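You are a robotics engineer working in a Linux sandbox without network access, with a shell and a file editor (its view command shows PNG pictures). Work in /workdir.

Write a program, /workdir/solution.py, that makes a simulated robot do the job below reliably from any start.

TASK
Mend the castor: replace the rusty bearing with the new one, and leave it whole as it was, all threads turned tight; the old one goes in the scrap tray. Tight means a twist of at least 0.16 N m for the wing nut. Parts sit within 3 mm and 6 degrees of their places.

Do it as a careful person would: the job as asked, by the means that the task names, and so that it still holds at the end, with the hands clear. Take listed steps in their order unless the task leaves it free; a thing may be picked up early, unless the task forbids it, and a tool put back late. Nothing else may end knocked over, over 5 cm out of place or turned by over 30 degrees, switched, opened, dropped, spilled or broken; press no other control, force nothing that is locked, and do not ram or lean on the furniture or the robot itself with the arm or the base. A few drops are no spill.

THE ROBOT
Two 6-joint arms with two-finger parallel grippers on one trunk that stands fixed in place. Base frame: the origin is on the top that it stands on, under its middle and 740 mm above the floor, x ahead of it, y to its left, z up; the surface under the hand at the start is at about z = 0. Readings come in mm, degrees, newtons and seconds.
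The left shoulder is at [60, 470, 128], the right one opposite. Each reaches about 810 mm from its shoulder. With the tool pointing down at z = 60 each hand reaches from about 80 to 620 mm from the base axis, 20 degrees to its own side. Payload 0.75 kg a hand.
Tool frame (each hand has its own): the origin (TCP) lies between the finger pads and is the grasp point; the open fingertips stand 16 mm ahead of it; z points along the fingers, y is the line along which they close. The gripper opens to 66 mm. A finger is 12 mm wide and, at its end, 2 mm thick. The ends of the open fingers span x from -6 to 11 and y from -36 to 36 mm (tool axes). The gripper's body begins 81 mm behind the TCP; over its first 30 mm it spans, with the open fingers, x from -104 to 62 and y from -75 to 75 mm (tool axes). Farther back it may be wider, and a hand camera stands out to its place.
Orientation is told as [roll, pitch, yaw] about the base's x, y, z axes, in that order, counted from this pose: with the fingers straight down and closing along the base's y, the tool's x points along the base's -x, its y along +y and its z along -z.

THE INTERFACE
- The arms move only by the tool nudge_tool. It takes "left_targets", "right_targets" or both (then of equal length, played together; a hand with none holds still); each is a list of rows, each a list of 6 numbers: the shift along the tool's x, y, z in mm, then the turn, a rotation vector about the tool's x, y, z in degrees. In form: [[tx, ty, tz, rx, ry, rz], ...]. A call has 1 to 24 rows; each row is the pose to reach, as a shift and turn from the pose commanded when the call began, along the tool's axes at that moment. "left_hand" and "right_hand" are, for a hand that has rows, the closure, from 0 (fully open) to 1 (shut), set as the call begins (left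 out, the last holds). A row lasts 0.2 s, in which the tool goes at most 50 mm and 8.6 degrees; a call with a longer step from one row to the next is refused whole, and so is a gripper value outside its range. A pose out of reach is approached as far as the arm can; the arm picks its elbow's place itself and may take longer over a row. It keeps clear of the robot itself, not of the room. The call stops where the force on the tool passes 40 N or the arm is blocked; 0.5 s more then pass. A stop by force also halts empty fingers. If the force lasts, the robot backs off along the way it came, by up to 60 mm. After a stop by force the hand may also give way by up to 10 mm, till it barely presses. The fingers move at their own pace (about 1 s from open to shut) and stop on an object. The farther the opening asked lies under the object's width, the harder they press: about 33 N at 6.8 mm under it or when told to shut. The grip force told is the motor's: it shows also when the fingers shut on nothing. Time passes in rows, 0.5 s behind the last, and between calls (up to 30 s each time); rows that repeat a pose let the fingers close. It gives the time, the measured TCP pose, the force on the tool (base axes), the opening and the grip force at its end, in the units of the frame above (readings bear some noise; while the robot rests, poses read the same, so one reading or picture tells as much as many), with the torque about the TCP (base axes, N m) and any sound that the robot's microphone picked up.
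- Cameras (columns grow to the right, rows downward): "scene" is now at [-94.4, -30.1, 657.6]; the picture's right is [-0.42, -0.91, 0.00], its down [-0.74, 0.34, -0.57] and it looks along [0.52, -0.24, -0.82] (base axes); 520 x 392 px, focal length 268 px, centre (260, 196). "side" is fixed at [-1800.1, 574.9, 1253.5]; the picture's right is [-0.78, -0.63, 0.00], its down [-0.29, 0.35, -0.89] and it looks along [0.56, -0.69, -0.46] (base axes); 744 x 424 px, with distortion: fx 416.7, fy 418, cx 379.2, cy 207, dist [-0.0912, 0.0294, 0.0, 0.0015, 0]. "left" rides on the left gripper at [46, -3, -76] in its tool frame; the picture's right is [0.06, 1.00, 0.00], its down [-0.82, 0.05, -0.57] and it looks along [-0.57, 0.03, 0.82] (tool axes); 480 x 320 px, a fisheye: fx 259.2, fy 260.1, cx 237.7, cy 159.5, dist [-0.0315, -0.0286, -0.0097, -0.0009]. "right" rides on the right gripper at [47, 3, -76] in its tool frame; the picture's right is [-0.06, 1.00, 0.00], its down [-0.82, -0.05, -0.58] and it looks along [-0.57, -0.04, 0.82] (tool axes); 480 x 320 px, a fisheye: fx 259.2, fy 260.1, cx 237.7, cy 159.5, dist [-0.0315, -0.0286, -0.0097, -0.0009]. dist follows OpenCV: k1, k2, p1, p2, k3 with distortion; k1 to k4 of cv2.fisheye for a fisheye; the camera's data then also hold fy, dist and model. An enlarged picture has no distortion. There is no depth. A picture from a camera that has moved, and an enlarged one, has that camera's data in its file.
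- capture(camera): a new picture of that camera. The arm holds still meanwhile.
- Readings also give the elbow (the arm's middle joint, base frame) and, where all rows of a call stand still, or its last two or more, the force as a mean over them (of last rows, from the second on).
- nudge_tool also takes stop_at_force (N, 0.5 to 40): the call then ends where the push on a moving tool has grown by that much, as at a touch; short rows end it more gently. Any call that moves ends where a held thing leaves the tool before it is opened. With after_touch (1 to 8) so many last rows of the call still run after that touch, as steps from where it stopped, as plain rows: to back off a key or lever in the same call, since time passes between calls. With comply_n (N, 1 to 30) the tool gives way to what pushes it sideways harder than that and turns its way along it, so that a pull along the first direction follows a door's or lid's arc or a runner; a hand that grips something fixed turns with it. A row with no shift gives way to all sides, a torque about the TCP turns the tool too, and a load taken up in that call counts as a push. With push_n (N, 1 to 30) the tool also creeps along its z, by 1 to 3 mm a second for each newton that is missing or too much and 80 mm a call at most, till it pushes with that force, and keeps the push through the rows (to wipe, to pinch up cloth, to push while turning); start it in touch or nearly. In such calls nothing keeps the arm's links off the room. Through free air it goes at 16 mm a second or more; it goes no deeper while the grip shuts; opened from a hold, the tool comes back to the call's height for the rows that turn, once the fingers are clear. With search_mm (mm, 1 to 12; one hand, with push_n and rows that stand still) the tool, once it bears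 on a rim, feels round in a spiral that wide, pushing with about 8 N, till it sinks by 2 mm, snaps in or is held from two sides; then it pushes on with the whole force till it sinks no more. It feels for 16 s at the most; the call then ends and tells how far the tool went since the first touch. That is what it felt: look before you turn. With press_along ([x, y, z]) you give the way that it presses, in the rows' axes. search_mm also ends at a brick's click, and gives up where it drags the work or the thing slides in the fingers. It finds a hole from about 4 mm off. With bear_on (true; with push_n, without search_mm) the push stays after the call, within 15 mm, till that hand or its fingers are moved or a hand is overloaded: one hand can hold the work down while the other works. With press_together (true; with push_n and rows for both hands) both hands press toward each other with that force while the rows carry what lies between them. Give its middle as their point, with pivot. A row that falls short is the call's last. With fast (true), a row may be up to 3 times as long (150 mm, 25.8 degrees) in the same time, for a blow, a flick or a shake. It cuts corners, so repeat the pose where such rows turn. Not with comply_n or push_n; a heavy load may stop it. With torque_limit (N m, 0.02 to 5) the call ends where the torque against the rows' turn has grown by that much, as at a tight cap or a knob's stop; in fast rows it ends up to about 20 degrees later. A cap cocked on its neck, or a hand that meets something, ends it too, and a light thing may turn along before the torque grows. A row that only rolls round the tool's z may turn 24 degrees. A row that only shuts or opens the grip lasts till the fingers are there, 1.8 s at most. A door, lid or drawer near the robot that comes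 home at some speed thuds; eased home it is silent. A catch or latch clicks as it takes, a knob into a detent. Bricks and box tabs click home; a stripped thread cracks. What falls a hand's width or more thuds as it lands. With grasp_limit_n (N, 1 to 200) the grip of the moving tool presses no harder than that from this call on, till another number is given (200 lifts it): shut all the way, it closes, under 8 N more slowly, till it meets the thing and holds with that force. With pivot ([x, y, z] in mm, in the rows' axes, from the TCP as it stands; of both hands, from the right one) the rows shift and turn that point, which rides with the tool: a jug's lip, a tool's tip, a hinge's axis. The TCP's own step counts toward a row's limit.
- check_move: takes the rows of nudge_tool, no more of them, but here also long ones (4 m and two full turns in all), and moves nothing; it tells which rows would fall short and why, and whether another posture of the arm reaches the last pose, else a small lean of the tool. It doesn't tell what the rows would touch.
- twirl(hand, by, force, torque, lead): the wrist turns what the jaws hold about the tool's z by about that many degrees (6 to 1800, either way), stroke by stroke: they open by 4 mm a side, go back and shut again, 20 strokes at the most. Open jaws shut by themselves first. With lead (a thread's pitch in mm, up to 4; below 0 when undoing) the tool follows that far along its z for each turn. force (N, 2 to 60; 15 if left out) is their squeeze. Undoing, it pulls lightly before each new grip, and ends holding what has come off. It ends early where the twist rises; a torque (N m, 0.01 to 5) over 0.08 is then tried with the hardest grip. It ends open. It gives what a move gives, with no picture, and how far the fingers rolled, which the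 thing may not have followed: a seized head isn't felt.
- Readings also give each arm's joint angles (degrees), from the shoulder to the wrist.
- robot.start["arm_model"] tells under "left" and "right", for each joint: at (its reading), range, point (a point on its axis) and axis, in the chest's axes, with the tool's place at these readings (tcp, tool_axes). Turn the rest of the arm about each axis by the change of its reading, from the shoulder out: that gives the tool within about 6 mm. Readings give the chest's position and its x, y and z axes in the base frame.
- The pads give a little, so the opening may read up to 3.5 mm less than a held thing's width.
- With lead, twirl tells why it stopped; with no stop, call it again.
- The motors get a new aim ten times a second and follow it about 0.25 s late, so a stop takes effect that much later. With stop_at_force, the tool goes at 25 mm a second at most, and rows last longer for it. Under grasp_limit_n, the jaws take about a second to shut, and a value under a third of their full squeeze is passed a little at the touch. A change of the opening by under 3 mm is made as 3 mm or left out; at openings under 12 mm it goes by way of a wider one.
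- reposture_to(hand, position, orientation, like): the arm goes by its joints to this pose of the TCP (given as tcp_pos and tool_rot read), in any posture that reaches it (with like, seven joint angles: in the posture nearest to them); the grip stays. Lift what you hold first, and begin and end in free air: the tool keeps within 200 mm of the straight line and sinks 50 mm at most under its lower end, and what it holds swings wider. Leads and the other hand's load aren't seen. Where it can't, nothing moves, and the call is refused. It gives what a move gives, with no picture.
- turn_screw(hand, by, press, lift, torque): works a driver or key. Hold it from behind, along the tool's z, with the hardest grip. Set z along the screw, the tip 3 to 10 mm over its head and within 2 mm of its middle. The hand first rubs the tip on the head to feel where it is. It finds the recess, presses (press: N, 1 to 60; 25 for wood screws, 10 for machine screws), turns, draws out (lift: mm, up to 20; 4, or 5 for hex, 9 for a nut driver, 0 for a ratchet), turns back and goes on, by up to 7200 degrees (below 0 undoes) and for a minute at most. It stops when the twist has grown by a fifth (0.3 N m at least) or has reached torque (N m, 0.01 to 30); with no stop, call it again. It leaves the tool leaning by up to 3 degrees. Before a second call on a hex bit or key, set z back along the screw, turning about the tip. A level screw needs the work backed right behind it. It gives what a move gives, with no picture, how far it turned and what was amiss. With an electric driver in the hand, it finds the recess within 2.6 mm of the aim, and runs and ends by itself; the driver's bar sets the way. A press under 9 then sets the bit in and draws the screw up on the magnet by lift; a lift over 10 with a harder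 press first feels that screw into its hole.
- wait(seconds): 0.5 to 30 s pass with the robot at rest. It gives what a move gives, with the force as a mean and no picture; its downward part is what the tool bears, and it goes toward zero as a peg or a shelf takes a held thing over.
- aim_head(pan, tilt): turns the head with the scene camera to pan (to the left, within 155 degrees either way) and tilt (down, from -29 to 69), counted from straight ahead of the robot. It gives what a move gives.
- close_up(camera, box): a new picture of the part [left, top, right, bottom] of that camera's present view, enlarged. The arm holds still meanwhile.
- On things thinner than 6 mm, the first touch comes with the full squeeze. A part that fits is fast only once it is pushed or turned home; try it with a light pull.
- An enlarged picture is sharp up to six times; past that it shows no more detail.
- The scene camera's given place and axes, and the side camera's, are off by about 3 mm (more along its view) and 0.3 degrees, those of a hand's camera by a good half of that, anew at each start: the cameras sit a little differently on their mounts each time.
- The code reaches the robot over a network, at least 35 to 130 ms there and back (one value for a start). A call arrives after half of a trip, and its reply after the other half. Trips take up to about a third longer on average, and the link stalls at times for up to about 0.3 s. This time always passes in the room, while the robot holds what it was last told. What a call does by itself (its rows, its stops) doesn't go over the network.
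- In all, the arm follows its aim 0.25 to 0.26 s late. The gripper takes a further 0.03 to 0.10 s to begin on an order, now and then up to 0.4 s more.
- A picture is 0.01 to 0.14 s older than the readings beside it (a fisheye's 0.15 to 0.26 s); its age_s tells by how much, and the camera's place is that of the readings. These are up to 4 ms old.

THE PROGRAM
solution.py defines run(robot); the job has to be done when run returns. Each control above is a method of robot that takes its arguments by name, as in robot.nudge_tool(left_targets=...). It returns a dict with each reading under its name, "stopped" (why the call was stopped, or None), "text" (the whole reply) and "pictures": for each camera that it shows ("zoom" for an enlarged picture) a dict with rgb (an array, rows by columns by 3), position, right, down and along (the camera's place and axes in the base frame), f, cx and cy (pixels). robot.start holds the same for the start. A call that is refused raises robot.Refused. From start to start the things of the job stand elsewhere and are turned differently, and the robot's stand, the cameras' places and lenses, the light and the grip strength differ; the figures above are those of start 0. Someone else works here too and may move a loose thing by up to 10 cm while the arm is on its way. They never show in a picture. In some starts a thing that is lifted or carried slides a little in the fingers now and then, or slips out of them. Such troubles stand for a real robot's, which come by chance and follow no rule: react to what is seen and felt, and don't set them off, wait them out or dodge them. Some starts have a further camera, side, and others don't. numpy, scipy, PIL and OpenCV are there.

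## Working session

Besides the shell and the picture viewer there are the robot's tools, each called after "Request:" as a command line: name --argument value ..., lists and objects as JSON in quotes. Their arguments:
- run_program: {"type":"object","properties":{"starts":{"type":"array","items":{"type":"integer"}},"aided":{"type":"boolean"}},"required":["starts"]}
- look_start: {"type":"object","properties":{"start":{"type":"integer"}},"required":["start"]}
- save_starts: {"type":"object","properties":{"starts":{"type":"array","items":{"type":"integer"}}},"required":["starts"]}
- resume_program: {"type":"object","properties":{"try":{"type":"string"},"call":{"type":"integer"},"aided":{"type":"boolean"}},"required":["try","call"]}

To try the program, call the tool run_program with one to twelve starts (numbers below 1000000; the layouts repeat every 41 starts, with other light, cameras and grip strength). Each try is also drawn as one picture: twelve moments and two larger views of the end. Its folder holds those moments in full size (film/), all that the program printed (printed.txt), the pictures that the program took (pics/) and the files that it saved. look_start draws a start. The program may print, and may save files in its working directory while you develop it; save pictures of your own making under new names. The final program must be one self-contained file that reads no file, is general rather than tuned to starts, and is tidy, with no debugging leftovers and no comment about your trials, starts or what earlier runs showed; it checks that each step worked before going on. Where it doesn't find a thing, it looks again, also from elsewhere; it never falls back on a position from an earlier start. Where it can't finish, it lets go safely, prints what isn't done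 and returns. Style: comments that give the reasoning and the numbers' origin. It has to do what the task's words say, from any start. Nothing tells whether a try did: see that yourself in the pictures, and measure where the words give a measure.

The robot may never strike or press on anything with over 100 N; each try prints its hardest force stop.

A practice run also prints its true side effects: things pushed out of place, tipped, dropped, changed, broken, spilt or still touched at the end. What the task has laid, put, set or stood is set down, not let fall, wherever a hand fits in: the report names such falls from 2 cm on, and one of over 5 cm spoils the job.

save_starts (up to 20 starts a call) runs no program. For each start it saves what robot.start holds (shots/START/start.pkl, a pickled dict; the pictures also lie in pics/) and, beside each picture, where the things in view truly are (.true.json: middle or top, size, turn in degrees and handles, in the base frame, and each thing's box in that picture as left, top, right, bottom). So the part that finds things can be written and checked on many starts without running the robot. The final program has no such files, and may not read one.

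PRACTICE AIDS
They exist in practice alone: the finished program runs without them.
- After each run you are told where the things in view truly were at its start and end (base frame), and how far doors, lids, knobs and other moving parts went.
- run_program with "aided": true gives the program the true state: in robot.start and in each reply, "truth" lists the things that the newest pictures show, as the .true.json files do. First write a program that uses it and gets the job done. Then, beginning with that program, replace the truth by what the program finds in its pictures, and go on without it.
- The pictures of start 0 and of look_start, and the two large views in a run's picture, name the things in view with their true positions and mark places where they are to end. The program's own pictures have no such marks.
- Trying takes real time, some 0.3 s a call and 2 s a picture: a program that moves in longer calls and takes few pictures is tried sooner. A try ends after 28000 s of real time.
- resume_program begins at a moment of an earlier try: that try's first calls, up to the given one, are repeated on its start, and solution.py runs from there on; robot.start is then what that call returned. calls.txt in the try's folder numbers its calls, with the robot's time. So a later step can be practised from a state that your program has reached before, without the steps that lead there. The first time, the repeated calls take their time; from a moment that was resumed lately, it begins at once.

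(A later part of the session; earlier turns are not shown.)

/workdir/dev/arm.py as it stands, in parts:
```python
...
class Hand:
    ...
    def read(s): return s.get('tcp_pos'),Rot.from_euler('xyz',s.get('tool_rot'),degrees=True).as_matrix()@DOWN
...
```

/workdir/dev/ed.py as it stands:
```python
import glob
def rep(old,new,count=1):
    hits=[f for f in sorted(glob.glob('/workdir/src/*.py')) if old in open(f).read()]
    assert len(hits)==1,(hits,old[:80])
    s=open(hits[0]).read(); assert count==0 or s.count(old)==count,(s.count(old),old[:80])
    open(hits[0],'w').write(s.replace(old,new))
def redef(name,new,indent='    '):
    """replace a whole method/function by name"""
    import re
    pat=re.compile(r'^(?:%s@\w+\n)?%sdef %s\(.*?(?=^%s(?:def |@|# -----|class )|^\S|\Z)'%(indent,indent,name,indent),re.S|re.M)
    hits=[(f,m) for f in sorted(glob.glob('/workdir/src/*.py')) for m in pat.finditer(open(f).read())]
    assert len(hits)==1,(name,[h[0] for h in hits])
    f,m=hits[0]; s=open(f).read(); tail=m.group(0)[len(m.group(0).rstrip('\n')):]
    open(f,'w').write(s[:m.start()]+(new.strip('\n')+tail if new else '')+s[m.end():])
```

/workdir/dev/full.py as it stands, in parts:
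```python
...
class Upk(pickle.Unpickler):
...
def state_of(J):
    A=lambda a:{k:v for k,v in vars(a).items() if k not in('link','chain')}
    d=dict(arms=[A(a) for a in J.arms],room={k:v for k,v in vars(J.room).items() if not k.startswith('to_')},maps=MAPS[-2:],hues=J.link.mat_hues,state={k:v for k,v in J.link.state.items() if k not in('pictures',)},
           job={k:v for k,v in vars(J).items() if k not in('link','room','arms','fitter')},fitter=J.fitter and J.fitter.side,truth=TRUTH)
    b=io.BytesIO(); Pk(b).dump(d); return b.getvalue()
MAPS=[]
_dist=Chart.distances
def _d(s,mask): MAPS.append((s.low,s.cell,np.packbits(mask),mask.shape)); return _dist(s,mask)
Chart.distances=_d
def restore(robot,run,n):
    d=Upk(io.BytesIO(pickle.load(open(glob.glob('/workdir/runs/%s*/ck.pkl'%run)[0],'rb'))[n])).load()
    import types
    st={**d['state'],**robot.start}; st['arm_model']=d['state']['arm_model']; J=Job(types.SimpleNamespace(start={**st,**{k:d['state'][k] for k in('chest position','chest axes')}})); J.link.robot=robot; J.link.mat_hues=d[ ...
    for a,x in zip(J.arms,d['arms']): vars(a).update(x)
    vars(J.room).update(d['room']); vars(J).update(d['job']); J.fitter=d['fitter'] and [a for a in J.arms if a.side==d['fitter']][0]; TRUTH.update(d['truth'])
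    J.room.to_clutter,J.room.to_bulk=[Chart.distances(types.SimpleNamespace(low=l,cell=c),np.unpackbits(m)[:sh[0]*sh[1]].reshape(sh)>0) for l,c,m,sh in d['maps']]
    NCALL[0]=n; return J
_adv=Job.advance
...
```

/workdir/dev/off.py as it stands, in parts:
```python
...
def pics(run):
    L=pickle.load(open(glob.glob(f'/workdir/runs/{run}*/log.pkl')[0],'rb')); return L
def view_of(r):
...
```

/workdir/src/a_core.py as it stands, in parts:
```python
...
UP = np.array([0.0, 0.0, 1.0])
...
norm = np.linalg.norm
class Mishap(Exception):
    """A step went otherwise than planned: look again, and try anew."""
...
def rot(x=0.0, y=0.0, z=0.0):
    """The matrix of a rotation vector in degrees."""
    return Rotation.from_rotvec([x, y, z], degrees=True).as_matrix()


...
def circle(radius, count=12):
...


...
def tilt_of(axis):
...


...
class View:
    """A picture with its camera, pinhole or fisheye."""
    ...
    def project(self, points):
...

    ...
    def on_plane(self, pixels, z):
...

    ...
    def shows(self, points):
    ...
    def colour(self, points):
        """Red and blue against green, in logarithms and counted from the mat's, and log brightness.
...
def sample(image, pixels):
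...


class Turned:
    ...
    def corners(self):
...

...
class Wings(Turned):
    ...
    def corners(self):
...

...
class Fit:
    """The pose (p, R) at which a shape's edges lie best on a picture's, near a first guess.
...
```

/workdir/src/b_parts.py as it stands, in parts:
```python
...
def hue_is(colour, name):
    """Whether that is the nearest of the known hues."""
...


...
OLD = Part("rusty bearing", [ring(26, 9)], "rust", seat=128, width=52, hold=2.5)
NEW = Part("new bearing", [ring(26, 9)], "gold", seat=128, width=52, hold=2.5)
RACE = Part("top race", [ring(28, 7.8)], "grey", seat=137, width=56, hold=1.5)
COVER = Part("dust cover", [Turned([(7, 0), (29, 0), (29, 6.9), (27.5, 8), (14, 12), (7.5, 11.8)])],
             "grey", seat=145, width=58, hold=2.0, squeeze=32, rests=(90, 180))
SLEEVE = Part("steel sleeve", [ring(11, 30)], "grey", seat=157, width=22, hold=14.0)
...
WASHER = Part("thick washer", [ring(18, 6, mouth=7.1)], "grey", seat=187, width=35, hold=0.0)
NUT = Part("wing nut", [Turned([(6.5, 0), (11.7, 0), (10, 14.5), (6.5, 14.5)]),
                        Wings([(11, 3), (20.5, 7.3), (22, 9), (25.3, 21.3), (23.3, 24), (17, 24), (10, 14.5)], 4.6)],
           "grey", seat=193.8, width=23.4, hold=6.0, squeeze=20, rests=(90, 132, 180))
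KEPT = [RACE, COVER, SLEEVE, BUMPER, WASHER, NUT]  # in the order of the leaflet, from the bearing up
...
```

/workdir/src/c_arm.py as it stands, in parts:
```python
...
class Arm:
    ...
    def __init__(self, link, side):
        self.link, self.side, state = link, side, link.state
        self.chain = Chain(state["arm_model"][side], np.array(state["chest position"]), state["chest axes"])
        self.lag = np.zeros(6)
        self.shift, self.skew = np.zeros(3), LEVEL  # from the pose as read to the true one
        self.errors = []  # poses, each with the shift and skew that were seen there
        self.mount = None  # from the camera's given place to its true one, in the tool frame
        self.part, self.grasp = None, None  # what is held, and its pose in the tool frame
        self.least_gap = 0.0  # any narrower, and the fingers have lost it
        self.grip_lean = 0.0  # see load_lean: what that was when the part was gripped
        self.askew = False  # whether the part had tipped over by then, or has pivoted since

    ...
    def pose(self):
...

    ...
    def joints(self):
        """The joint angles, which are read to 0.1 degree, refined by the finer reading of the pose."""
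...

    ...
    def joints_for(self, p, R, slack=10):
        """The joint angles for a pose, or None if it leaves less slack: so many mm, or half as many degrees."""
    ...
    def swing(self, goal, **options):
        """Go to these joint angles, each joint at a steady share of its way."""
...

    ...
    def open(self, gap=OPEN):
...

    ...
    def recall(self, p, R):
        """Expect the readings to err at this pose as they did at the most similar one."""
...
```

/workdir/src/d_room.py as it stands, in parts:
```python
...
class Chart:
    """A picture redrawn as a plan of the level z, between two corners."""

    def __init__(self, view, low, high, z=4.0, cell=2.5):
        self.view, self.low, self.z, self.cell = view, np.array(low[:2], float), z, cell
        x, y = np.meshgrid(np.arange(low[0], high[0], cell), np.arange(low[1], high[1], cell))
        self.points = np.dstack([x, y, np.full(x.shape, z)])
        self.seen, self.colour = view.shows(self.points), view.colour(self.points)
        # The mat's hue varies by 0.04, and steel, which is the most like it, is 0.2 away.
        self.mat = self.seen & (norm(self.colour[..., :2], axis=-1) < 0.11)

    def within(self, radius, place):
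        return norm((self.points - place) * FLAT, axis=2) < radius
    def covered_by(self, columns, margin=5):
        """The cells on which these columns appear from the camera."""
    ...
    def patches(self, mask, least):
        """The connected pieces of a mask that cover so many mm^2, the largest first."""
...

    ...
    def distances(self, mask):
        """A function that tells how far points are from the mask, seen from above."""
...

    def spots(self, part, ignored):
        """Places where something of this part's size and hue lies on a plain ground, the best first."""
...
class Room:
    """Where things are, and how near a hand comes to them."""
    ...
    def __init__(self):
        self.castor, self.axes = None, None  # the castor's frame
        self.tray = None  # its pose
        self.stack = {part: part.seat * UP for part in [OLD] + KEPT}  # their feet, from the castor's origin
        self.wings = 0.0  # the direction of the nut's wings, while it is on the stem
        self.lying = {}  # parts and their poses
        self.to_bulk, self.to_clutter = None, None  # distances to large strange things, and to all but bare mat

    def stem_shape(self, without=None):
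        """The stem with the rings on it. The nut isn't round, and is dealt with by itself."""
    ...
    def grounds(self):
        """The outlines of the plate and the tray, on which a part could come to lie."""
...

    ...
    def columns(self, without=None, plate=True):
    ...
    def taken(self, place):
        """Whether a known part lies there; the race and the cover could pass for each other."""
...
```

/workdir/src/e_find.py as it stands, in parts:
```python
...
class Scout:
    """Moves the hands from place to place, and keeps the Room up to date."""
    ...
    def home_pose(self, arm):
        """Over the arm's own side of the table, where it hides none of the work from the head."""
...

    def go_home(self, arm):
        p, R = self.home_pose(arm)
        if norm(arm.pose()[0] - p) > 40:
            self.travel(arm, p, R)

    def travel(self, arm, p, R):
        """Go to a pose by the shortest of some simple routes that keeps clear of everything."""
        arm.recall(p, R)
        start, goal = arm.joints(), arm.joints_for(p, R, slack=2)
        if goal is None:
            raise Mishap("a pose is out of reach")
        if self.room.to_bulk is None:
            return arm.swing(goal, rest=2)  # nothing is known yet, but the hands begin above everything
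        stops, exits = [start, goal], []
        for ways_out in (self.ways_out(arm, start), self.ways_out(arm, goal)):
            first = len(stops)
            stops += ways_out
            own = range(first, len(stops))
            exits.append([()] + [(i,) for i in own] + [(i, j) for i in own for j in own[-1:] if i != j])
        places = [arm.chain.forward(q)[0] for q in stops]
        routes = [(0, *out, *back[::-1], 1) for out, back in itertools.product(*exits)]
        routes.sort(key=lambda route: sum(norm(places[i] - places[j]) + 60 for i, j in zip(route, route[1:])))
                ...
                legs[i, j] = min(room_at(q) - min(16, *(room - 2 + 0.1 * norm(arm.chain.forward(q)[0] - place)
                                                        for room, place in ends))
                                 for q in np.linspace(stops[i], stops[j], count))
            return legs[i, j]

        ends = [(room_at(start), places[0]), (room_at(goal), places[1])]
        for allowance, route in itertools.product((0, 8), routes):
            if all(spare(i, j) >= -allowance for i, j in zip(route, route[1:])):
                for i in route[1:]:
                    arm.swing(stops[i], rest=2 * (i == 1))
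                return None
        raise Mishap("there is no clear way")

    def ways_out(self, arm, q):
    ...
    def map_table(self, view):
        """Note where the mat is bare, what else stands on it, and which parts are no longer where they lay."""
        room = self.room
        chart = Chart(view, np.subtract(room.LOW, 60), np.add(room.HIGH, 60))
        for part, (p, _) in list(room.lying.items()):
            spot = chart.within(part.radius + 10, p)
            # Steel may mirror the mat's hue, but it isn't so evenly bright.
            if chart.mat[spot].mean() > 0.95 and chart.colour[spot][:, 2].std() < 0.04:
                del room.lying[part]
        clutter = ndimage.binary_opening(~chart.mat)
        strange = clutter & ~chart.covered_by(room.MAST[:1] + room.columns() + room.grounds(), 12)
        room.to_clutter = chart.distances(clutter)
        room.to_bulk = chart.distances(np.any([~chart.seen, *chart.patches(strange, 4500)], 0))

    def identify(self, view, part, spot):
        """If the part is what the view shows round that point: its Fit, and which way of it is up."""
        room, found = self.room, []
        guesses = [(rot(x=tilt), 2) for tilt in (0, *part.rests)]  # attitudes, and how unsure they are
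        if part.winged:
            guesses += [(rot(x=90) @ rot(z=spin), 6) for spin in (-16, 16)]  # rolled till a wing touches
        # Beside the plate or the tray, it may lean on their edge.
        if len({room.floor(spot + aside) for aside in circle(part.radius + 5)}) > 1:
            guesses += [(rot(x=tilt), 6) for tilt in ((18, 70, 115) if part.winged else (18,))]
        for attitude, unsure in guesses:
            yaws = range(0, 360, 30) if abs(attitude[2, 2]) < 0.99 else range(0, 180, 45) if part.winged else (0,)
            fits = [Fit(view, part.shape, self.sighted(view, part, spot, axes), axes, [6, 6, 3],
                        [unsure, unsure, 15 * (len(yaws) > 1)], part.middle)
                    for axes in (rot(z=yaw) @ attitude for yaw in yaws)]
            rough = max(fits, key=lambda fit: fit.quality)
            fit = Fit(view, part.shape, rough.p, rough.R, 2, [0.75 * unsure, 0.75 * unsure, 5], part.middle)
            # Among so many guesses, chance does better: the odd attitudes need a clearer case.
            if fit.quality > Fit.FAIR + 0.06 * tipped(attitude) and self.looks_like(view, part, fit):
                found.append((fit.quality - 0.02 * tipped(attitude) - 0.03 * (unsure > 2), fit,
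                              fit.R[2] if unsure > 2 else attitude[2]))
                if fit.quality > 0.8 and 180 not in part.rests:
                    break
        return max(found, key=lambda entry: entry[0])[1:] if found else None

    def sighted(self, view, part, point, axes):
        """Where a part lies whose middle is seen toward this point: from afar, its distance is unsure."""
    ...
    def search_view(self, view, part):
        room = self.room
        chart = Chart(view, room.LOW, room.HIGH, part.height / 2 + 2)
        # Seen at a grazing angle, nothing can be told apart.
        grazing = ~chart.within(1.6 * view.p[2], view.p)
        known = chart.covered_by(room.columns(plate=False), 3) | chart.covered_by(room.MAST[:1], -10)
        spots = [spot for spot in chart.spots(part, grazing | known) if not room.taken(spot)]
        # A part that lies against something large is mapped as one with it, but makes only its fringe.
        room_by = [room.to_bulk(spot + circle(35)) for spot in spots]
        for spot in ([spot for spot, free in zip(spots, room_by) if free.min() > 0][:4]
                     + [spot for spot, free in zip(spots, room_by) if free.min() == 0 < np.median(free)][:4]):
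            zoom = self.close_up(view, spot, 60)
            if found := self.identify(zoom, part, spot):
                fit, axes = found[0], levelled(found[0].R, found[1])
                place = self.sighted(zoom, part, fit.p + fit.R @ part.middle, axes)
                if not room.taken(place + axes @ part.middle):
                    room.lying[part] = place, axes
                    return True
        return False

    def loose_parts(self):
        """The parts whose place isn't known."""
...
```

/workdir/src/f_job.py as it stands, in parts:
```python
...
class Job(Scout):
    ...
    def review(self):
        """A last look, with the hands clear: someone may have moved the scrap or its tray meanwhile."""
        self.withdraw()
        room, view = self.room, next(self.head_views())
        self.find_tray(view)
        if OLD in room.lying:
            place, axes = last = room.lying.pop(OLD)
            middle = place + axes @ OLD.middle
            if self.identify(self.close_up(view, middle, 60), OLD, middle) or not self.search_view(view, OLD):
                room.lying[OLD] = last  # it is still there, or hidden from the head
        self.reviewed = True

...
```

View /tmp/a.png

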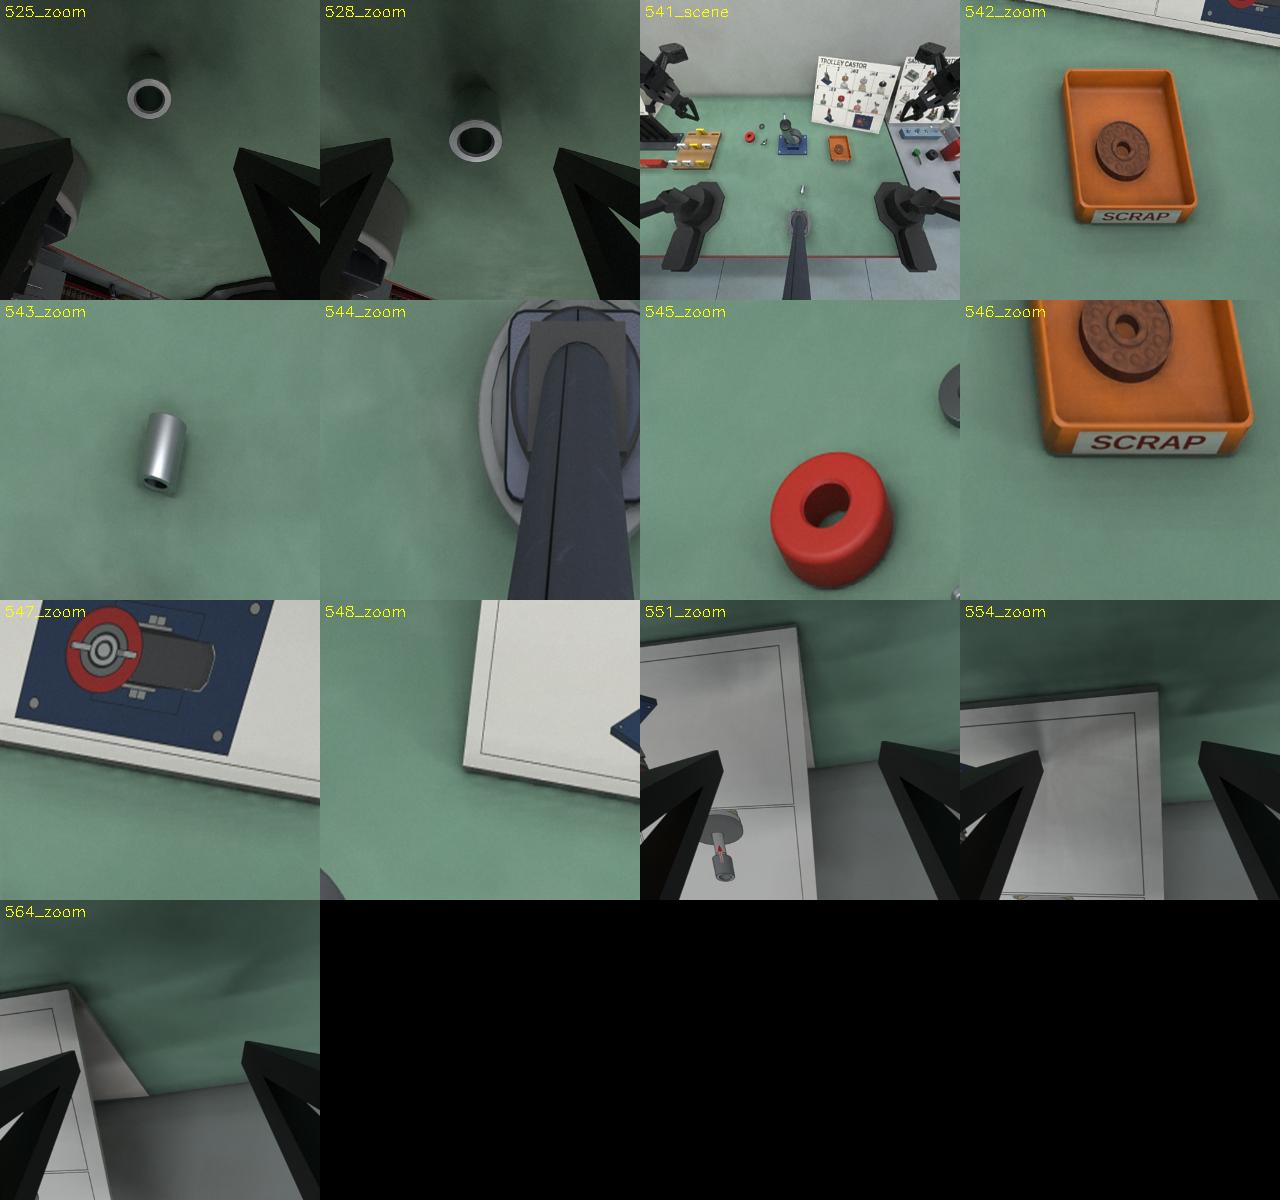

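```bash
cd /workdir; cat runs/082_start336/pics/543_zoom.json; cat dev/off.py; cat dev/x_seek.py; cat > /tmp/r.py <<'EOF'
import sys,json,types,glob
src=''.join(open(f).read() for f in sorted(glob.glob('/workdir/src/*.py'))); exec(compile(src,'s','exec'))
np.set_printoptions(precision=2,suppress=True,linewidth=170)
d='/workdir/runs/082_start336/pics/'
def load(n,cam,hue=np.zeros(2)):
    j=json.load(open(d+n+'.json')); j['rgb']=cv2.imread(d+n+'.png')[...,::-1].copy(); return View(j,cam,hue)
v=load('541_scene','scene'); P=Chart(v,(60,-350),(480,350),cell=10).points; hue=np.median(v.colour(P[v.shows(P)]),0)[:2]; v.mat_hue=hue; print(hue)
S=Scout.__new__(Scout); S.room=Room(); S.room.castor=np.array([350.,70,0]); S.room.axes=rot(z=-90); S.room.stack={p:p.seat*UP for p in(NEW,RACE,COVER)}
_f=Fit.__init__
def f(s,*a,**k):
    _f(s,*a,**k)
    if s.quality>0.45: print('  fit q %.2f'%s.quality,s.p,'axis',s.R[:,2],'n',len(s.pixels))
Fit.__init__=f
_l=Scout.looks_like
def l(view,part,fit):
    o=_l(view,part,fit); radius, top = part.solids[0].outline.max(0)
    points = fit.p + (circle(0.85 * radius, 36) + (0.9 if fit.R[2, 2] > -0.3 else 0.1) * top * UP) @ fit.R.T
    c=view.colour(points); print('  like',o,np.median(c,0),hue_is(c,'grey').mean(),hue_is(c,'mat').mean()); return o
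Scout.looks_like=staticmethod(l)
for n in ('543_zoom','548_zoom'):
    z=load(n,'scene',hue); spot=z.on_plane(z.size/2,17); print(n,spot); r=S.identify(z,SLEEVE,spot); print(r and (r[0].quality,r[0].p,r[1]))
EOF
python /tmp/r.py
```

```text
{"position": [-91.1, -0.0, 654.0], "right": [0.0002, -1.0, 0.0], "down": [-0.8476, -0.0001, -0.5307], "along": [0.5307, 0.0001, -0.8476], "f": 1903.7, "cx": 227.8, "cy": -264.0, "age_s": 0.115}import glob,types,pickle
exec(''.join(open(f).read() for f in sorted(glob.glob('/workdir/src/*.py')))+open('/workdir/dev/hooks.py').read()+open('/workdir/dev/full.py').read())
def load(run,n): return restore(types.SimpleNamespace(start={}),run,n)
def pics(run):
    L=pickle.load(open(glob.glob(f'/workdir/runs/{run}*/log.pkl')[0],'rb')); return L
def view_of(r):
    R=r.get('R',r['R0']); v=View(dict(rgb=cv2.imdecode(r['rgb'],1),position=r.get('p',r['p0']),right=R[:,0],down=R[:,1],along=R[:,2],f=r['f'][0],fy=r['f'][1],cx=r['c'][0]+.5,cy=r['c'][1]+.5,dist=r['dist'],model='fisheye' if r['dist'] is not None else None),r['camera'],r['hue']); return v
def main(J):
    arm,room=J.fitter,J.room; part=arm.part; heading=arm.heading(room.castor); top=STEM_TOP
    J.go_over_stem(*arm.pose_for_load(room.castor+J.GATE*UP,heading)); J.sight(3.0)
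    rng=np.random.default_rng(1)
    def show(w):
        arm.look(); t=TRUTH[part.name]; print('  %-8s'%w,'t %.0f'%J.link.state['clock'],arm.load()[0]-room.castor if arm.part else '',arm.tip(),'F',arm.reading('contact_force').round(0),'true',t['centre'],t['foot_top_z'][0],t['tilt'])
    for i,(off,w) in enumerate([(1.3,0),(0,4),(1.3,2)]):
        aim=off*toward(rng.uniform(0,360)); place=room.castor+aim; print(off,w)
        try:
            J.poise(place+(top+6)*UP,heading)
            arm.line(*arm.pose_for_load(place+(top-10)*UP,heading),speed=20); show('line')
            if w: arm.press(14,rows=2,search_mm=w); show('seek')
            arm.relax(); show('relax')
            for f in (10,16): arm.press(f,rows=8,comply_n=1); show('pc%d'%f)
            arm.relax(); show('relax')
            if i<2: J.draw_off(); show('off')
        except Mishap as m:
            print('mishap',m); 
            if not arm.part: break
            J.withdraw()
    h=arm.load()[0][2]; arm.open(); show('open'); J.let_go(h,part); show('letgo')
    J.press_home(part); show('home')
[-0.24 -0.13]
543_zoom [121.46 -11.17  17.  ]
  fit q 0.71 [107.88  -8.57  10.14] axis [ 0.97 -0.24 -0.01] n 129
  fit q 0.71 [137.   -15.74   9.93] axis [-0.97  0.24  0.  ] n 131
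  fit q 0.46 [129.15  14.07  11.83] axis [-0.25 -0.97 -0.05] n 131
  fit q 0.71 [137.09 -15.74   9.63] axis [-0.97  0.24  0.01] n 131
  like True [0.05 0.08 4.45] 0.4444444444444444 0.5555555555555556
(np.float64(0.7092511013215859), array([137.09, -15.74,   9.63]), array([0., 1., 0.]))
548_zoom [489.86 -83.2   17.  ]
  fit q 0.57 [499.72 -75.71  12.03] axis [-0.16 -0.99 -0.03] n 94
  fit q 0.57 [ 494.96 -105.33   11.25] axis [0.16 0.99 0.03] n 94
  fit q 0.57 [ 494.97 -105.33   11.24] axis [0.16 0.99 0.03] n 94
  fit q 0.57 [499.74 -75.72  12.03] axis [-0.16 -0.99 -0.03] n 94
  fit q 0.64 [499.7  -75.7   12.06] axis [-0.16 -0.99 -0.03] n 129
  like True [0.23 0.1  5.31] 1.0 0.0
(np.float64(0.6412556053811659), array([499.7 , -75.7 ,  12.06]), array([0., 1., 0.]))
```

```bash
cd /workdir; cat >> /tmp/r.py <<'EOF'
print('-----')
z=load('543_zoom','scene',hue)
c=Chart(v,Room.LOW,Room.HIGH,17); sp=c.spots(SLEEVE,~c.seen); print([s for s in sp if norm(s[:2]-[121,-11])<20])
for spot in ([122.5,-12.5,17],[120,-10,17],[122.5,-10,17],[120,-12.5,17]):
    print(spot); r=S.identify(z,SLEEVE,np.array(spot,float)); print(r and (r[0].quality,r[0].p,r[1]))
EOF
python /tmp/r.py | sed -n '/-----/,$p'
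```

```text
-----
[array([120. , -12.5,  17. ])]
[122.5, -12.5, 17]
  fit q 0.71 [107.89  -8.57  10.08] axis [ 0.97 -0.24 -0.01] n 129
  fit q 0.46 [121.57 -14.9   10.3 ] axis [0.25 0.97 0.05] n 129
  fit q 0.71 [137.01 -15.74   9.93] axis [-0.97  0.24  0.  ] n 131
  fit q 0.46 [129.19  14.06  11.75] axis [-0.25 -0.97 -0.05] n 131
  fit q 0.71 [137.1  -15.74   9.6 ] axis [-0.97  0.24  0.01] n 131
  like True [0.05 0.08 4.45] 0.4444444444444444 0.5555555555555556
(np.float64(0.7092511013215859), array([137.1 , -15.74,   9.6 ]), array([0., 1., 0.]))
[120, -10, 17]
  fit q 0.71 [107.85  -8.57  10.21] axis [ 0.97 -0.24 -0.01] n 129
  fit q 0.71 [107.94  -8.58   9.94] axis [ 0.97 -0.24 -0.01] n 129
  like True [0.15 0.12 4.63] 0.6388888888888888 0.3611111111111111
(np.float64(0.7085201793721974), array([107.94,  -8.58,   9.94]), array([0., 1., 0.]))
[122.5, -10, 17]
  fit q 0.48 [121.57 -14.89  10.3 ] axis [0.25 0.97 0.05] n 129
  fit q 0.71 [137.02 -15.74   9.86] axis [-0.97  0.24  0.  ] n 131
  fit q 0.46 [129.17  14.07  11.75] axis [-0.25 -0.97 -0.05] n 131
  fit q 0.71 [137.11 -15.74   9.58] axis [-0.97  0.24  0.01] n 131
  like True [0.05 0.08 4.45] 0.4444444444444444 0.5555555555555556
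(np.float64(0.7092511013215859), array([137.11, -15.74,   9.58]), array([0., 1., 0.]))
[120, -12.5, 17]
  fit q 0.47 [106.95 -11.01  10.83] axis [ 0.94 -0.35 -0.  ] n 129
  fit q 0.54 [135.41 -19.82  10.39] axis [-0.94  0.34  0.01] n 131
  fit q 0.53 [135.39 -19.77  10.17] axis [-0.94  0.34  0.02] n 131
None
```

```bash
cd /workdir; nproc; cat > /tmp/mkset.py <<'EOF'
exec(open('/workdir/dev/off.py').read())
import os,collections
out=[]; cnt=collections.Counter()
for f in sorted(glob.glob('/workdir/runs/0[6-8]*/log.pkl')):
    run=f.split('/')[-2]
    try: L=pickle.load(open(f,'rb')); CKs=pickle.load(open(f.replace('log.pkl','ck.pkl'),'rb'))
    except Exception as e: continue
    if not CKs: continue
    try: d=Upk(io.BytesIO(CKs[max(CKs)])).load()
    except Exception: continue
    for r in L:
        if r['camera']!='scene' or 'search_view' not in r['tag'] or not r['truth']: continue
        v=view_of(r); c=v.on_plane(v.size/2,10); who=None
        for p in [OLD,NEW]+KEPT:
            t=r['truth'].get(p.name)
            if t and t['centre'][2]<45 and norm((np.array(t['centre'])-c)[:2])<22: who=p.name
        cnt[who]+=1
        out.append(dict(run=run,i=r['i'],rec={k:r[k] for k in r if k not in('fits','st','truth')},who=who,truth=r['truth'].get(who),castor=d['room']['castor'],axes=d['room']['axes'],tray=d['room']['tray']))
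print(cnt); pickle.dump(out,open('/tmp/set.pkl','wb'))
print(collections.Counter((o['who'],o['truth'] and round(o['truth']['tilt']/30)*30) for o in out))
EOF
python /tmp/mkset.py
```

```text
2
Counter({None: 69, 'wing nut': 46, 'new bearing': 41, 'steel sleeve': 24, 'rusty bearing': 6, 'red bumper': 4, 'dust cover': 4, 'top race': 3, 'thick washer': 1})
Counter({(None, None): 69, ('new bearing', 0): 31, ('wing nut', 120): 24, ('wing nut', 90): 14, ('steel sleeve', 180): 14, ('new bearing', 90): 8, ('wing nut', 0): 8, ('steel sleeve', 90): 7, ('rusty bearing', 0): 5, ('dust cover', 0): 4, ('steel sleeve', 0): 3, ('red bumper', 0): 2, ('top race', 0): 2, ('new bearing', 180): 2, ('thick washer', 0): 1, ('top race', 90): 1, ('red bumper', 90): 1, ('red bumper', 180): 1, ('rusty bearing', 180): 1})
```

```bash
cd /workdir; cat > /tmp/bench.py <<'EOF'
import sys,glob,pickle,time,collections
src=''.join(open(f).read() for f in sorted(glob.glob(sys.argv[1]+'/*.py'))); exec(compile(src,'s','exec'))
np.set_printoptions(precision=1,suppress=True,linewidth=170)
def view_of(r):
    R=r.get('R',r['R0']); return View(dict(rgb=cv2.imdecode(r['rgb'],1),position=r.get('p',r['p0']),right=R[:,0],down=R[:,1],along=R[:,2],f=r['f'][0],fy=r['f'][1],cx=r['c'][0]+.5,cy=r['c'][1]+.5),r['camera'],r['hue'])
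D=pickle.load(open('/tmp/set.pkl','rb')); P={p.name:p for p in [OLD,NEW]+KEPT}; rng=np.random.default_rng(0); res=collections.defaultdict(list); t0=time.time()
seen=set()
for o in D:
    key=(o['run'].split('_')[1],o['who'],str(o['truth'] and o['truth']['centre']),str(np.round(o['rec']['c']/8)))
    if key in seen: continue
    seen.add(key)
    S=Scout.__new__(Scout); S.room=Room(); S.room.castor,S.room.axes,S.room.tray=o['castor'],o['axes'],o['tray']; v=view_of(o['rec'])
    if o['who']:
        part=P[o['who']]
        for k in range(1 if part in(NEW,NUT) else 4):
            spot=v.on_plane(v.size/2,part.height/2+2)+np.r_[rng.normal(size=2)*2*(k>0),0]
            r=S.identify(v,part,spot); ok=False
            if r:
                m=r[0].p+r[0].R@part.middle; m=v.on_plane(v.project(m),o['truth']['centre'][2]); e=norm((m-o['truth']['centre'])[:2]); dt=abs(tilt_of(r[0].R[:,2])-o['truth']['tilt'])
                if part is not NUT and part is not COVER: dt=min(dt,abs(180-tilt_of(r[0].R[:,2])-o['truth']['tilt']))
                ok=e<14 and dt<20
            res[o['who']].append((bool(r),ok,r[0].quality if r else 0))
            if not ok: print(o['run'],o['i'],o['who'],o['truth']['centre'],o['truth']['tilt'],r and ('q %.2f e %.0f dt %.0f'%(r[0].quality,e,dt)),flush=True)
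    else:
        for part in (SLEEVE,WASHER):
            r=S.identify(v,part,v.on_plane(v.size/2,part.height/2+2)); res['none-'+part.name].append((bool(r),not r,r[0].quality if r else 0))
            if r: print('FALSE',o['run'],o['i'],part.name,'q %.2f'%r[0].quality,r[0].p,flush=True)
for k,a in res.items(): a=np.array(a,float); print(k,len(a),'found',a[:,0].sum(),'ok',a[:,1].sum(),'q',np.round(np.percentile(a[a[:,0]>0,2],[0,25,50]),2).tolist() if a[:,0].any() else '')
print('t',time.time()-t0)
EOF
cp -r src /tmp/srcB; python - <<'EOF'
f='/tmp/srcB/e_find.py'; s=open(f).read()
old=s[s.index("            fits = [Fit(view, part.shape, self.sighted"):s.index("            fit = Fit(view, part.shape, rough.p, rough.R, 2, [0.75")]
new='''            play, turn = [6, 6, 3], [unsure, unsure, 15 * (len(yaws) > 1)]
            fits = [Fit(view, part.shape, self.sighted(view, part, spot, axes), axes, play, turn, part.middle)
                    for axes in (rot(z=yaw) @ attitude for yaw in yaws)]
            # A highlight can hold a fit a little off the outline: search again round the best ones.
            fits += [Fit(view, part.shape, fit.p, fit.R, np.multiply(play, 0.7), np.multiply(turn, 0.7), part.middle)
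                     for fit in sorted(fits, key=lambda fit: fit.quality)[-3:]]
            rough = max(fits, key=lambda fit: fit.quality)
'''
open(f,'w').write(s.replace(old,new))
EOF
export OMP_NUM_THREADS=1 OPENBLAS_NUM_THREADS=1; (python /tmp/bench.py src > /tmp/bA.txt 2>&1 &) ; python /tmp/bench.py /tmp/srcB > /tmp/bB.txt 2>&1; cat /tmp/bA.txt; echo; cat /tmp/bB.txt
```

```text
FALSE 068_start126 172 thick washer q 0.95 [241.3 113.7   0.3]
FALSE 078_start225 26 thick washer q 0.64 [531.6  25.   17.4]
078_start225 227 wing nut [266.0, 73.0, 11.0] 90 None
081_start231 87 steel sleeve [137.0, 159.0, 10.0] 90 None
FALSE 081_start231 92 steel sleeve q 0.61 [489.   -3.6  11.1]
FALSE 081_start231 92 thick washer q 0.62 [488.6  -3.4  20.6]
new bearing 35 found 35.0 ok 35.0 q [0.83, 0.93, 0.96]
rusty bearing 24 found 24.0 ok 24.0 q [0.83, 0.94, 0.96]
red bumper 16 found 16.0 ok 16.0 q [0.9, 0.91, 0.92]
wing nut 28 found 27.0 ok 27.0 q [0.62, 0.68, 0.72]
none-steel sleeve 26 found 1.0 ok 25.0 q [0.61, 0.61, 0.61]
none-thick washer 26 found 3.0 ok 23.0 q [0.62, 0.63, 0.64]
dust cover 16 found 16.0 ok 16.0 q [0.84, 0.85, 0.85]
thick washer 4 found 4.0 ok 4.0 q [0.62, 0.65, 0.66]
top race 12 found 12.0 ok 12.0 q [0.74, 0.8, 0.8]
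steel sleeve 96 found 95.0 ok 95.0 q [0.53, 0.62, 0.75]
t 244.85057520866394

FALSE 068_start126 172 thick washer q 0.95 [241.3 113.7   0.3]
FALSE 078_start225 26 thick washer q 0.64 [531.5  25.   17.3]
078_start225 227 wing nut [266.0, 73.0, 11.0] 90 None
081_start231 87 steel sleeve [137.0, 159.0, 10.0] 90 None
FALSE 081_start231 92 steel sleeve q 0.61 [489.   -3.6  11.1]
new bearing 35 found 35.0 ok 35.0 q [0.85, 0.94, 0.96]
rusty bearing 24 found 24.0 ok 24.0 q [0.83, 0.94, 0.95]
red bumper 16 found 16.0 ok 16.0 q [0.9, 0.91, 0.92]
wing nut 28 found 27.0 ok 27.0 q [0.62, 0.69, 0.75]
none-steel sleeve 26 found 1.0 ok 25.0 q [0.61, 0.61, 0.61]
none-thick washer 26 found 2.0 ok 24.0 q [0.64, 0.72, 0.79]
dust cover 16 found 16.0 ok 16.0 q [0.84, 0.85, 0.85]
thick washer 4 found 4.0 ok 4.0 q [0.62, 0.62, 0.64]
top race 12 found 12.0 ok 12.0 q [0.74, 0.8, 0.8]
steel sleeve 96 found 95.0 ok 95.0 q [0.53, 0.63, 0.74]
t 305.3442208766937
```

```bash
cd /workdir/dev; cp /tmp/srcB/e_find.py ../src/e_find.py; cat > /tmp/e.py <<'EOF'
from ed import *
rep('''        self.to_bulk, self.to_clutter = None, None  # distances to large strange things, and to all but bare mat
''','''        self.to_bulk, self.to_clutter = None, None  # distances to large strange things, and to all but bare mat
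        self.to_scenery = None  # to whatever lay about before the work began, and so can't be a lost part
''')
rep('''        room.to_bulk = chart.distances(np.any([~chart.seen, *chart.patches(strange, 4500)], 0))
''','''        room.to_bulk = chart.distances(np.any([~chart.seen, *chart.patches(strange, 4500)], 0))
        if room.to_scenery is None and room.tray and not self.loose_parts():
            room.to_scenery = chart.distances(clutter & ~chart.covered_by(room.columns() + room.grounds(), 12))
''')
rep('''        spots = [spot for spot in chart.spots(part, grazing | known) if not room.taken(spot)]
''','''        if room.to_scenery and part.hue == "grey":  # the leaflet's corner, for one, could pass for bright steel
            ground = view.on_plane(view.project(chart.points), Chart.GROUND)
            known |= room.to_scenery(ground.reshape(-1, 3)).reshape(known.shape) < 4
        spots = [spot for spot in chart.spots(part, grazing | known) if not room.taken(spot)]
''')
rep('''    """A picture redrawn as a plan of the level z, between two corners."""

    def __init__(self, view, low, high, z=4.0, cell=2.5):''','''    """A picture redrawn as a plan of the level z, between two corners."""
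    GROUND = 4.0  # about the middle of the flat parts

    def __init__(self, view, low, high, z=GROUND, cell=2.5):''')
redef('go_home','''    def go_home(self, arm):
        p, R = self.home_pose(arm)
        if norm(arm.pose()[0] - p) > 40:
            self.travel(arm, p, R, retreat=True)
        arm.trail = []

    def travel(self, arm, p, R, retreat=False):
        """Go to a pose. With `retreat`, a hand that is hemmed in first backs out along the way that it came."""
        arm.recall(p, R)
        goal = arm.joints_for(p, R, slack=2)
        if goal is None:
            raise Mishap("a pose is out of reach")
        while not (route := self.route(arm, goal)):
            if not (retreat and arm.trail):
                raise Mishap("there is no clear way")
            arm.swing(arm.trail.pop())
        for q in route[1:]:
            arm.swing(q, rest=2 * (q is goal))
        arm.trail = route
''')
rep('''    def travel(self, arm, p, R):
        """Go to a pose by the shortest of some simple routes that keeps clear of everything."""
        arm.recall(p, R)
        start, goal = arm.joints(), arm.joints_for(p, R, slack=2)
        if goal is None:
            raise Mishap("a pose is out of reach")
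        if self.room.to_bulk is None:
            return arm.swing(goal, rest=2)  # nothing is known yet, but the hands begin above everything
''','''    def route(self, arm, goal):
        """The shortest of some simple routes that keeps clear of everything: joint angles from here to the goal."""
        start = arm.joints()
        if self.room.to_bulk is None:
            return [start, goal]  # nothing is known yet, but the hands begin above everything
''')
rep('''                for i in route[1:]:
                    arm.swing(stops[i], rest=2 * (i == 1))
                return None
        raise Mishap("there is no clear way")
''','''                return [stops[i] for i in route]
        return None
''')
rep('''        self.lag = np.zeros(6)
        self.shift, self.skew =''','''        self.lag = np.zeros(6)  # how far each joint is behind its command
        self.trail = []  # the joint angles at the stops of its last journey
        self.shift, self.skew =''')
EOF
PYTHONPATH=$PYTHONPATH:. python /tmp/e.py; sed -n 14,75p ../src/e_find.py
```

```text
    def home_pose(self, arm):
        """Over the arm's own side of the table, where it hides none of the work from the head."""
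        place = np.array([240, 0.8 * arm.chain.shoulder[1], 320])
        return place, tool_axes(arm.heading(place), self.LEAN)

    def go_home(self, arm):
        p, R = self.home_pose(arm)
        if norm(arm.pose()[0] - p) > 40:
            self.travel(arm, p, R, retreat=True)
        arm.trail = []

    def travel(self, arm, p, R, retreat=False):
        """Go to a pose. With `retreat`, a hand that is hemmed in first backs out along the way that it came."""
        arm.recall(p, R)
        goal = arm.joints_for(p, R, slack=2)
        if goal is None:
            raise Mishap("a pose is out of reach")
        while not (route := self.route(arm, goal)):
            if not (retreat and arm.trail):
                raise Mishap("there is no clear way")
            arm.swing(arm.trail.pop())
        for q in route[1:]:
            arm.swing(q, rest=2 * (q is goal))
        arm.trail = route

    def route(self, arm, goal):
        """The shortest of some simple routes that keeps clear of everything: joint angles from here to the goal."""
        start = arm.joints()
        if self.room.to_bulk is None:
            return [start, goal]  # nothing is known yet, but the hands begin above everything
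        stops, exits = [start, goal], []
        for ways_out in (self.ways_out(arm, start), self.ways_out(arm, goal)):
            first = len(stops)
            stops += ways_out
            own = range(first, len(stops))
            exits.append([()] + [(i,) for i in own] + [(i, j) for i in own for j in own[-1:] if i != j])
        places = [arm.chain.forward(q)[0] for q in stops]
        routes = [(0, *out, *back[::-1], 1) for out, back in itertools.product(*exits)]
        routes.sort(key=lambda route: sum(norm(places[i] - places[j]) + 60 for i, j in zip(route, route[1:])))
        columns, legs = self.room.columns(), {}

        def room_at(q):
            return min(self.room.arm_clearance(arm, q, arm.gap(), columns), arm.chain.forward(q)[0][2] - 35)

        def spare(i, j):
            """The soft arm strays by some 15 mm on its way, but less near the ends of it."""
            if (i, j) not in legs:
                count = int(max(norm(places[i] - places[j]) / 14, abs(stops[i] - stops[j]).max() / 6)) + 2
                legs[i, j] = min(room_at(q) - min(16, *(room - 2 + 0.1 * norm(arm.chain.forward(q)[0] - place)
                                                        for room, place in ends))
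                                 for q in np.linspace(stops[i], stops[j], count))
            return legs[i, j]

        ends = [(room_at(start), places[0]), (room_at(goal), places[1])]
        for allowance, route in itertools.product((0, 8), routes):
            if all(spare(i, j) >= -allowance for i, j in zip(route, route[1:])):
                return [stops[i] for i in route]
        return None

    def ways_out(self, arm, q):
        """Joint angles above and behind a pose; the last are high up and drawn in toward the shoulder."""
```

```bash
cd /workdir/dev; cat > /tmp/e.py <<'EOF'
from ed import *
rep('''        while not (route := self.route(arm, goal)):''','''        while not (route := self.plan_route(arm, goal)):''')
rep('''        for q in route[1:]:
            arm.swing(q, rest=2 * (q is goal))
        arm.trail = route
''','''        arm.trail = route[:1]
        for q in route[1:]:
            arm.swing(q, rest=2 * (q is goal))
            arm.trail.append(q)
''')
rep('''    def route(self, arm, goal):''','''    def plan_route(self, arm, goal):''')
EOF
PYTHONPATH=$PYTHONPATH:. python /tmp/e.py
python - <<'EOF'
s=open('hooks.py').read()
s=s.replace("maps=MAPS[-2:],","maps=MAPS[-2:],maps2={k:getattr(v,'m',None) for k,v in vars(J.room).items() if k.startswith('to_')},")
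s=s.replace("def _d(s,mask): MAPS.append((s.low,s.cell,np.packbits(mask),mask.shape)); return _dist(s,mask)","def _d(s,mask): MAPS.append((s.low,s.cell,np.packbits(mask),mask.shape)); f=_dist(s,mask); f.m=MAPS[-1]; return f")
old=s[s.index("    J.room.to_clutter,J.room.to_bulk=["):s.index("    NCALL[0]=n; return J")]
s=s.replace(old,"""    for k,x in (d.get('maps2') or dict(zip(('to_clutter','to_bulk'),d['maps']))).items():
        if x: l,c,m,sh=x; setattr(J.room,k,Chart.distances(types.SimpleNamespace(low=l,cell=c),np.unpackbits(m)[:sh[0]*sh[1]].reshape(sh)>0))
""")
open('hooks.py','w').write(s)
EOF
cat > /tmp/sc.py <<'EOF'
exec(open('/workdir/dev/off.py').read())
T=[]
for st in (230,231,233,234,237,238,239,240,241,243,244,245):
    run='081_start%d'%st; n=min(pickle.load(open(f'/workdir/runs/{run}/ck.pkl','rb'))); J=load(run,n); L=pics(run)
    r=[r for r in L if r['camera']=='scene' and r['f'][0]<400][0]; v=view_of(r); v.mat_hue=J.link.mat_hues['scene']; J.map_table(v)
    c=Chart(v,Room.LOW,Room.HIGH); im=sample(v.rgb,v.project(c.points))[...,::-1].copy(); m=J.room.to_scenery(c.points.reshape(-1,3)).reshape(c.seen.shape)<4
    im[m]=im[m]*0.5+[127,0,127]; T.append(np.ascontiguousarray(im.transpose(1,0,2)[::-1,::-1]))
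cv2.imwrite('/tmp/a.png',np.vstack([np.hstack(T[i:i+3]) for i in range(0,12,3)]))
EOF
python /tmp/sc.py
```

```text
Traceback (most recent call last):
  File "<stdin>", line 4, in <module>
ValueError: substring not found
```

View /tmp/a.png

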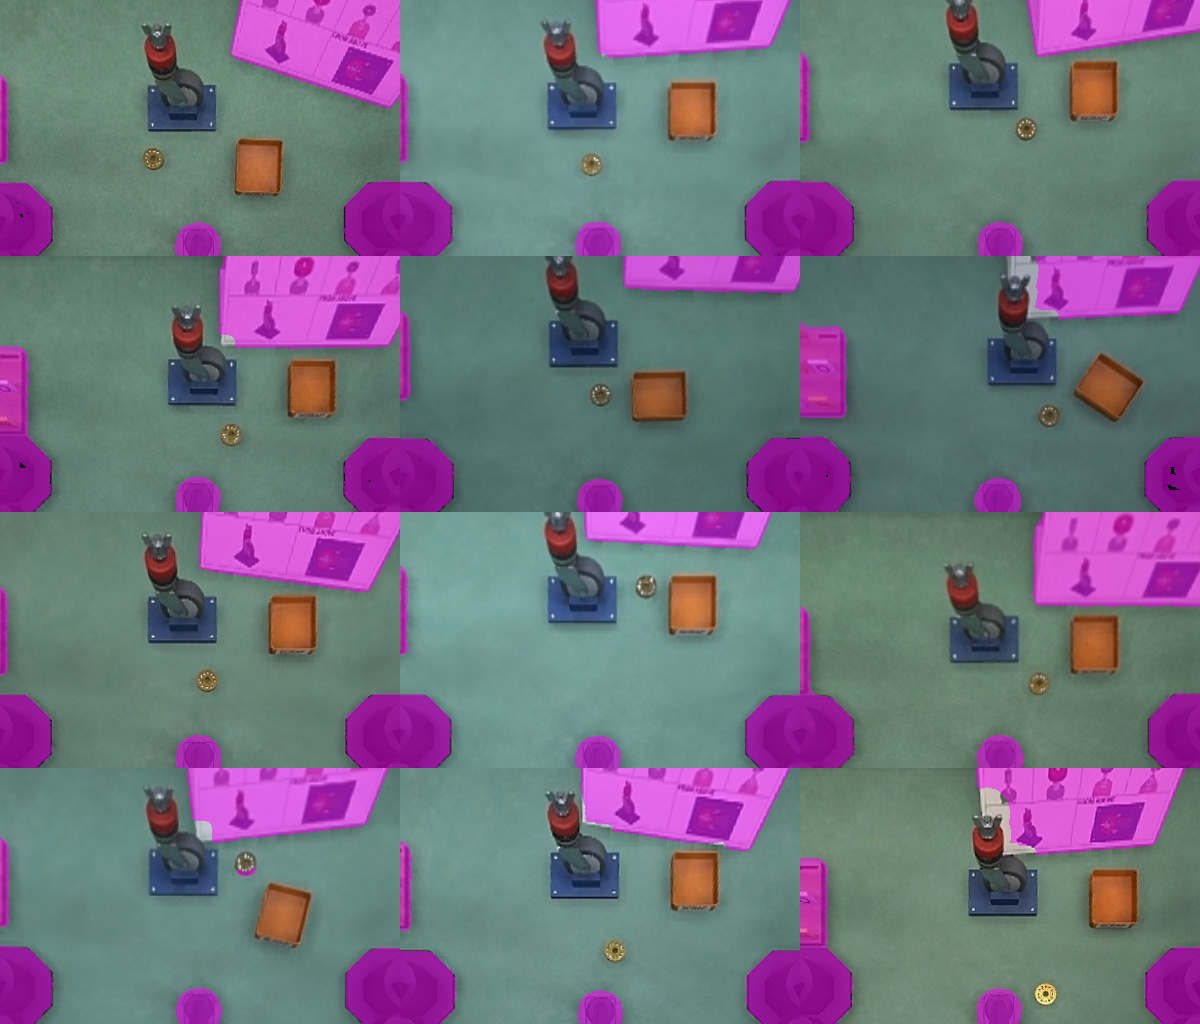

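```bash
cd /workdir/dev; cat > /tmp/e.py <<'EOF'
from ed import *
rep('''        strange = clutter & ~chart.covered_by(room.MAST[:1] + room.columns() + room.grounds(), 12)
''','''        ours = chart.covered_by(room.columns() + room.grounds(), 12)
        strange = clutter & ~ours & ~chart.covered_by(room.MAST[:1], 12)
''')
rep('''            room.to_scenery = chart.distances(clutter & ~chart.covered_by(room.columns() + room.grounds(), 12))
''','''            # The leaflet, nearly twice as bright as the mat, may also show close beside the castor.
            paper = chart.colour[..., 2] > np.median(chart.colour[chart.mat][:, 2]) + 0.35
            room.to_scenery = chart.distances(ndimage.binary_opening(clutter & (paper | ~ours), iterations=2))
''')
EOF
PYTHONPATH=$PYTHONPATH:. python /tmp/e.py; grep -n "maps\|MAPS" hooks.py full.py | cut -c1-120
python - <<'EOF'
import glob
f=[x for x in ('hooks.py','full.py') if 'MAPS=[]' in open(x).read()][0]; print(f)
s=open(f).read()
s=s.replace("maps=MAPS[-2:],","maps=MAPS[-2:],maps2={k:getattr(v,'m',None) for k,v in vars(J.room).items() if k.startswith('to_')},")
s=s.replace("def _d(s,mask): MAPS.append((s.low,s.cell,np.packbits(mask),mask.shape)); return _dist(s,mask)","def _d(s,mask): MAPS.append((s.low,s.cell,np.packbits(mask),mask.shape)); f=_dist(s,mask); f.m=MAPS[-1]; return f")
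old=s[s.index("    J.room.to_clutter,J.room.to_bulk=["):s.index("    NCALL[0]=n; return J")]
s=s.replace(old,"""    for k,x in (d.get('maps2') or dict(zip(('to_clutter','to_bulk'),d['maps']))).items():
        if x: l,c,m,sh=x; setattr(J.room,k,Chart.distances(types.SimpleNamespace(low=l,cell=c),np.unpackbits(m)[:sh[0]*sh[1]].reshape(sh)>0))
""")
open(f,'w').write(s)
EOF
python /tmp/sc.py
```

```text
full.py:9:    d=dict(arms=[A(a) for a in J.arms],room={k:v for k,v in vars(J.room).items() if not k.startswith('to_')},m
full.py:12:MAPS=[]
full.py:14:def _d(s,mask): MAPS.append((s.low,s.cell,np.packbits(mask),mask.shape)); return _dist(s,mask)
full.py:22:    J.room.to_clutter,J.room.to_bulk=[Chart.distances(types.SimpleNamespace(low=l,cell=c),np.unpackbits(m)[:s
full.py
```

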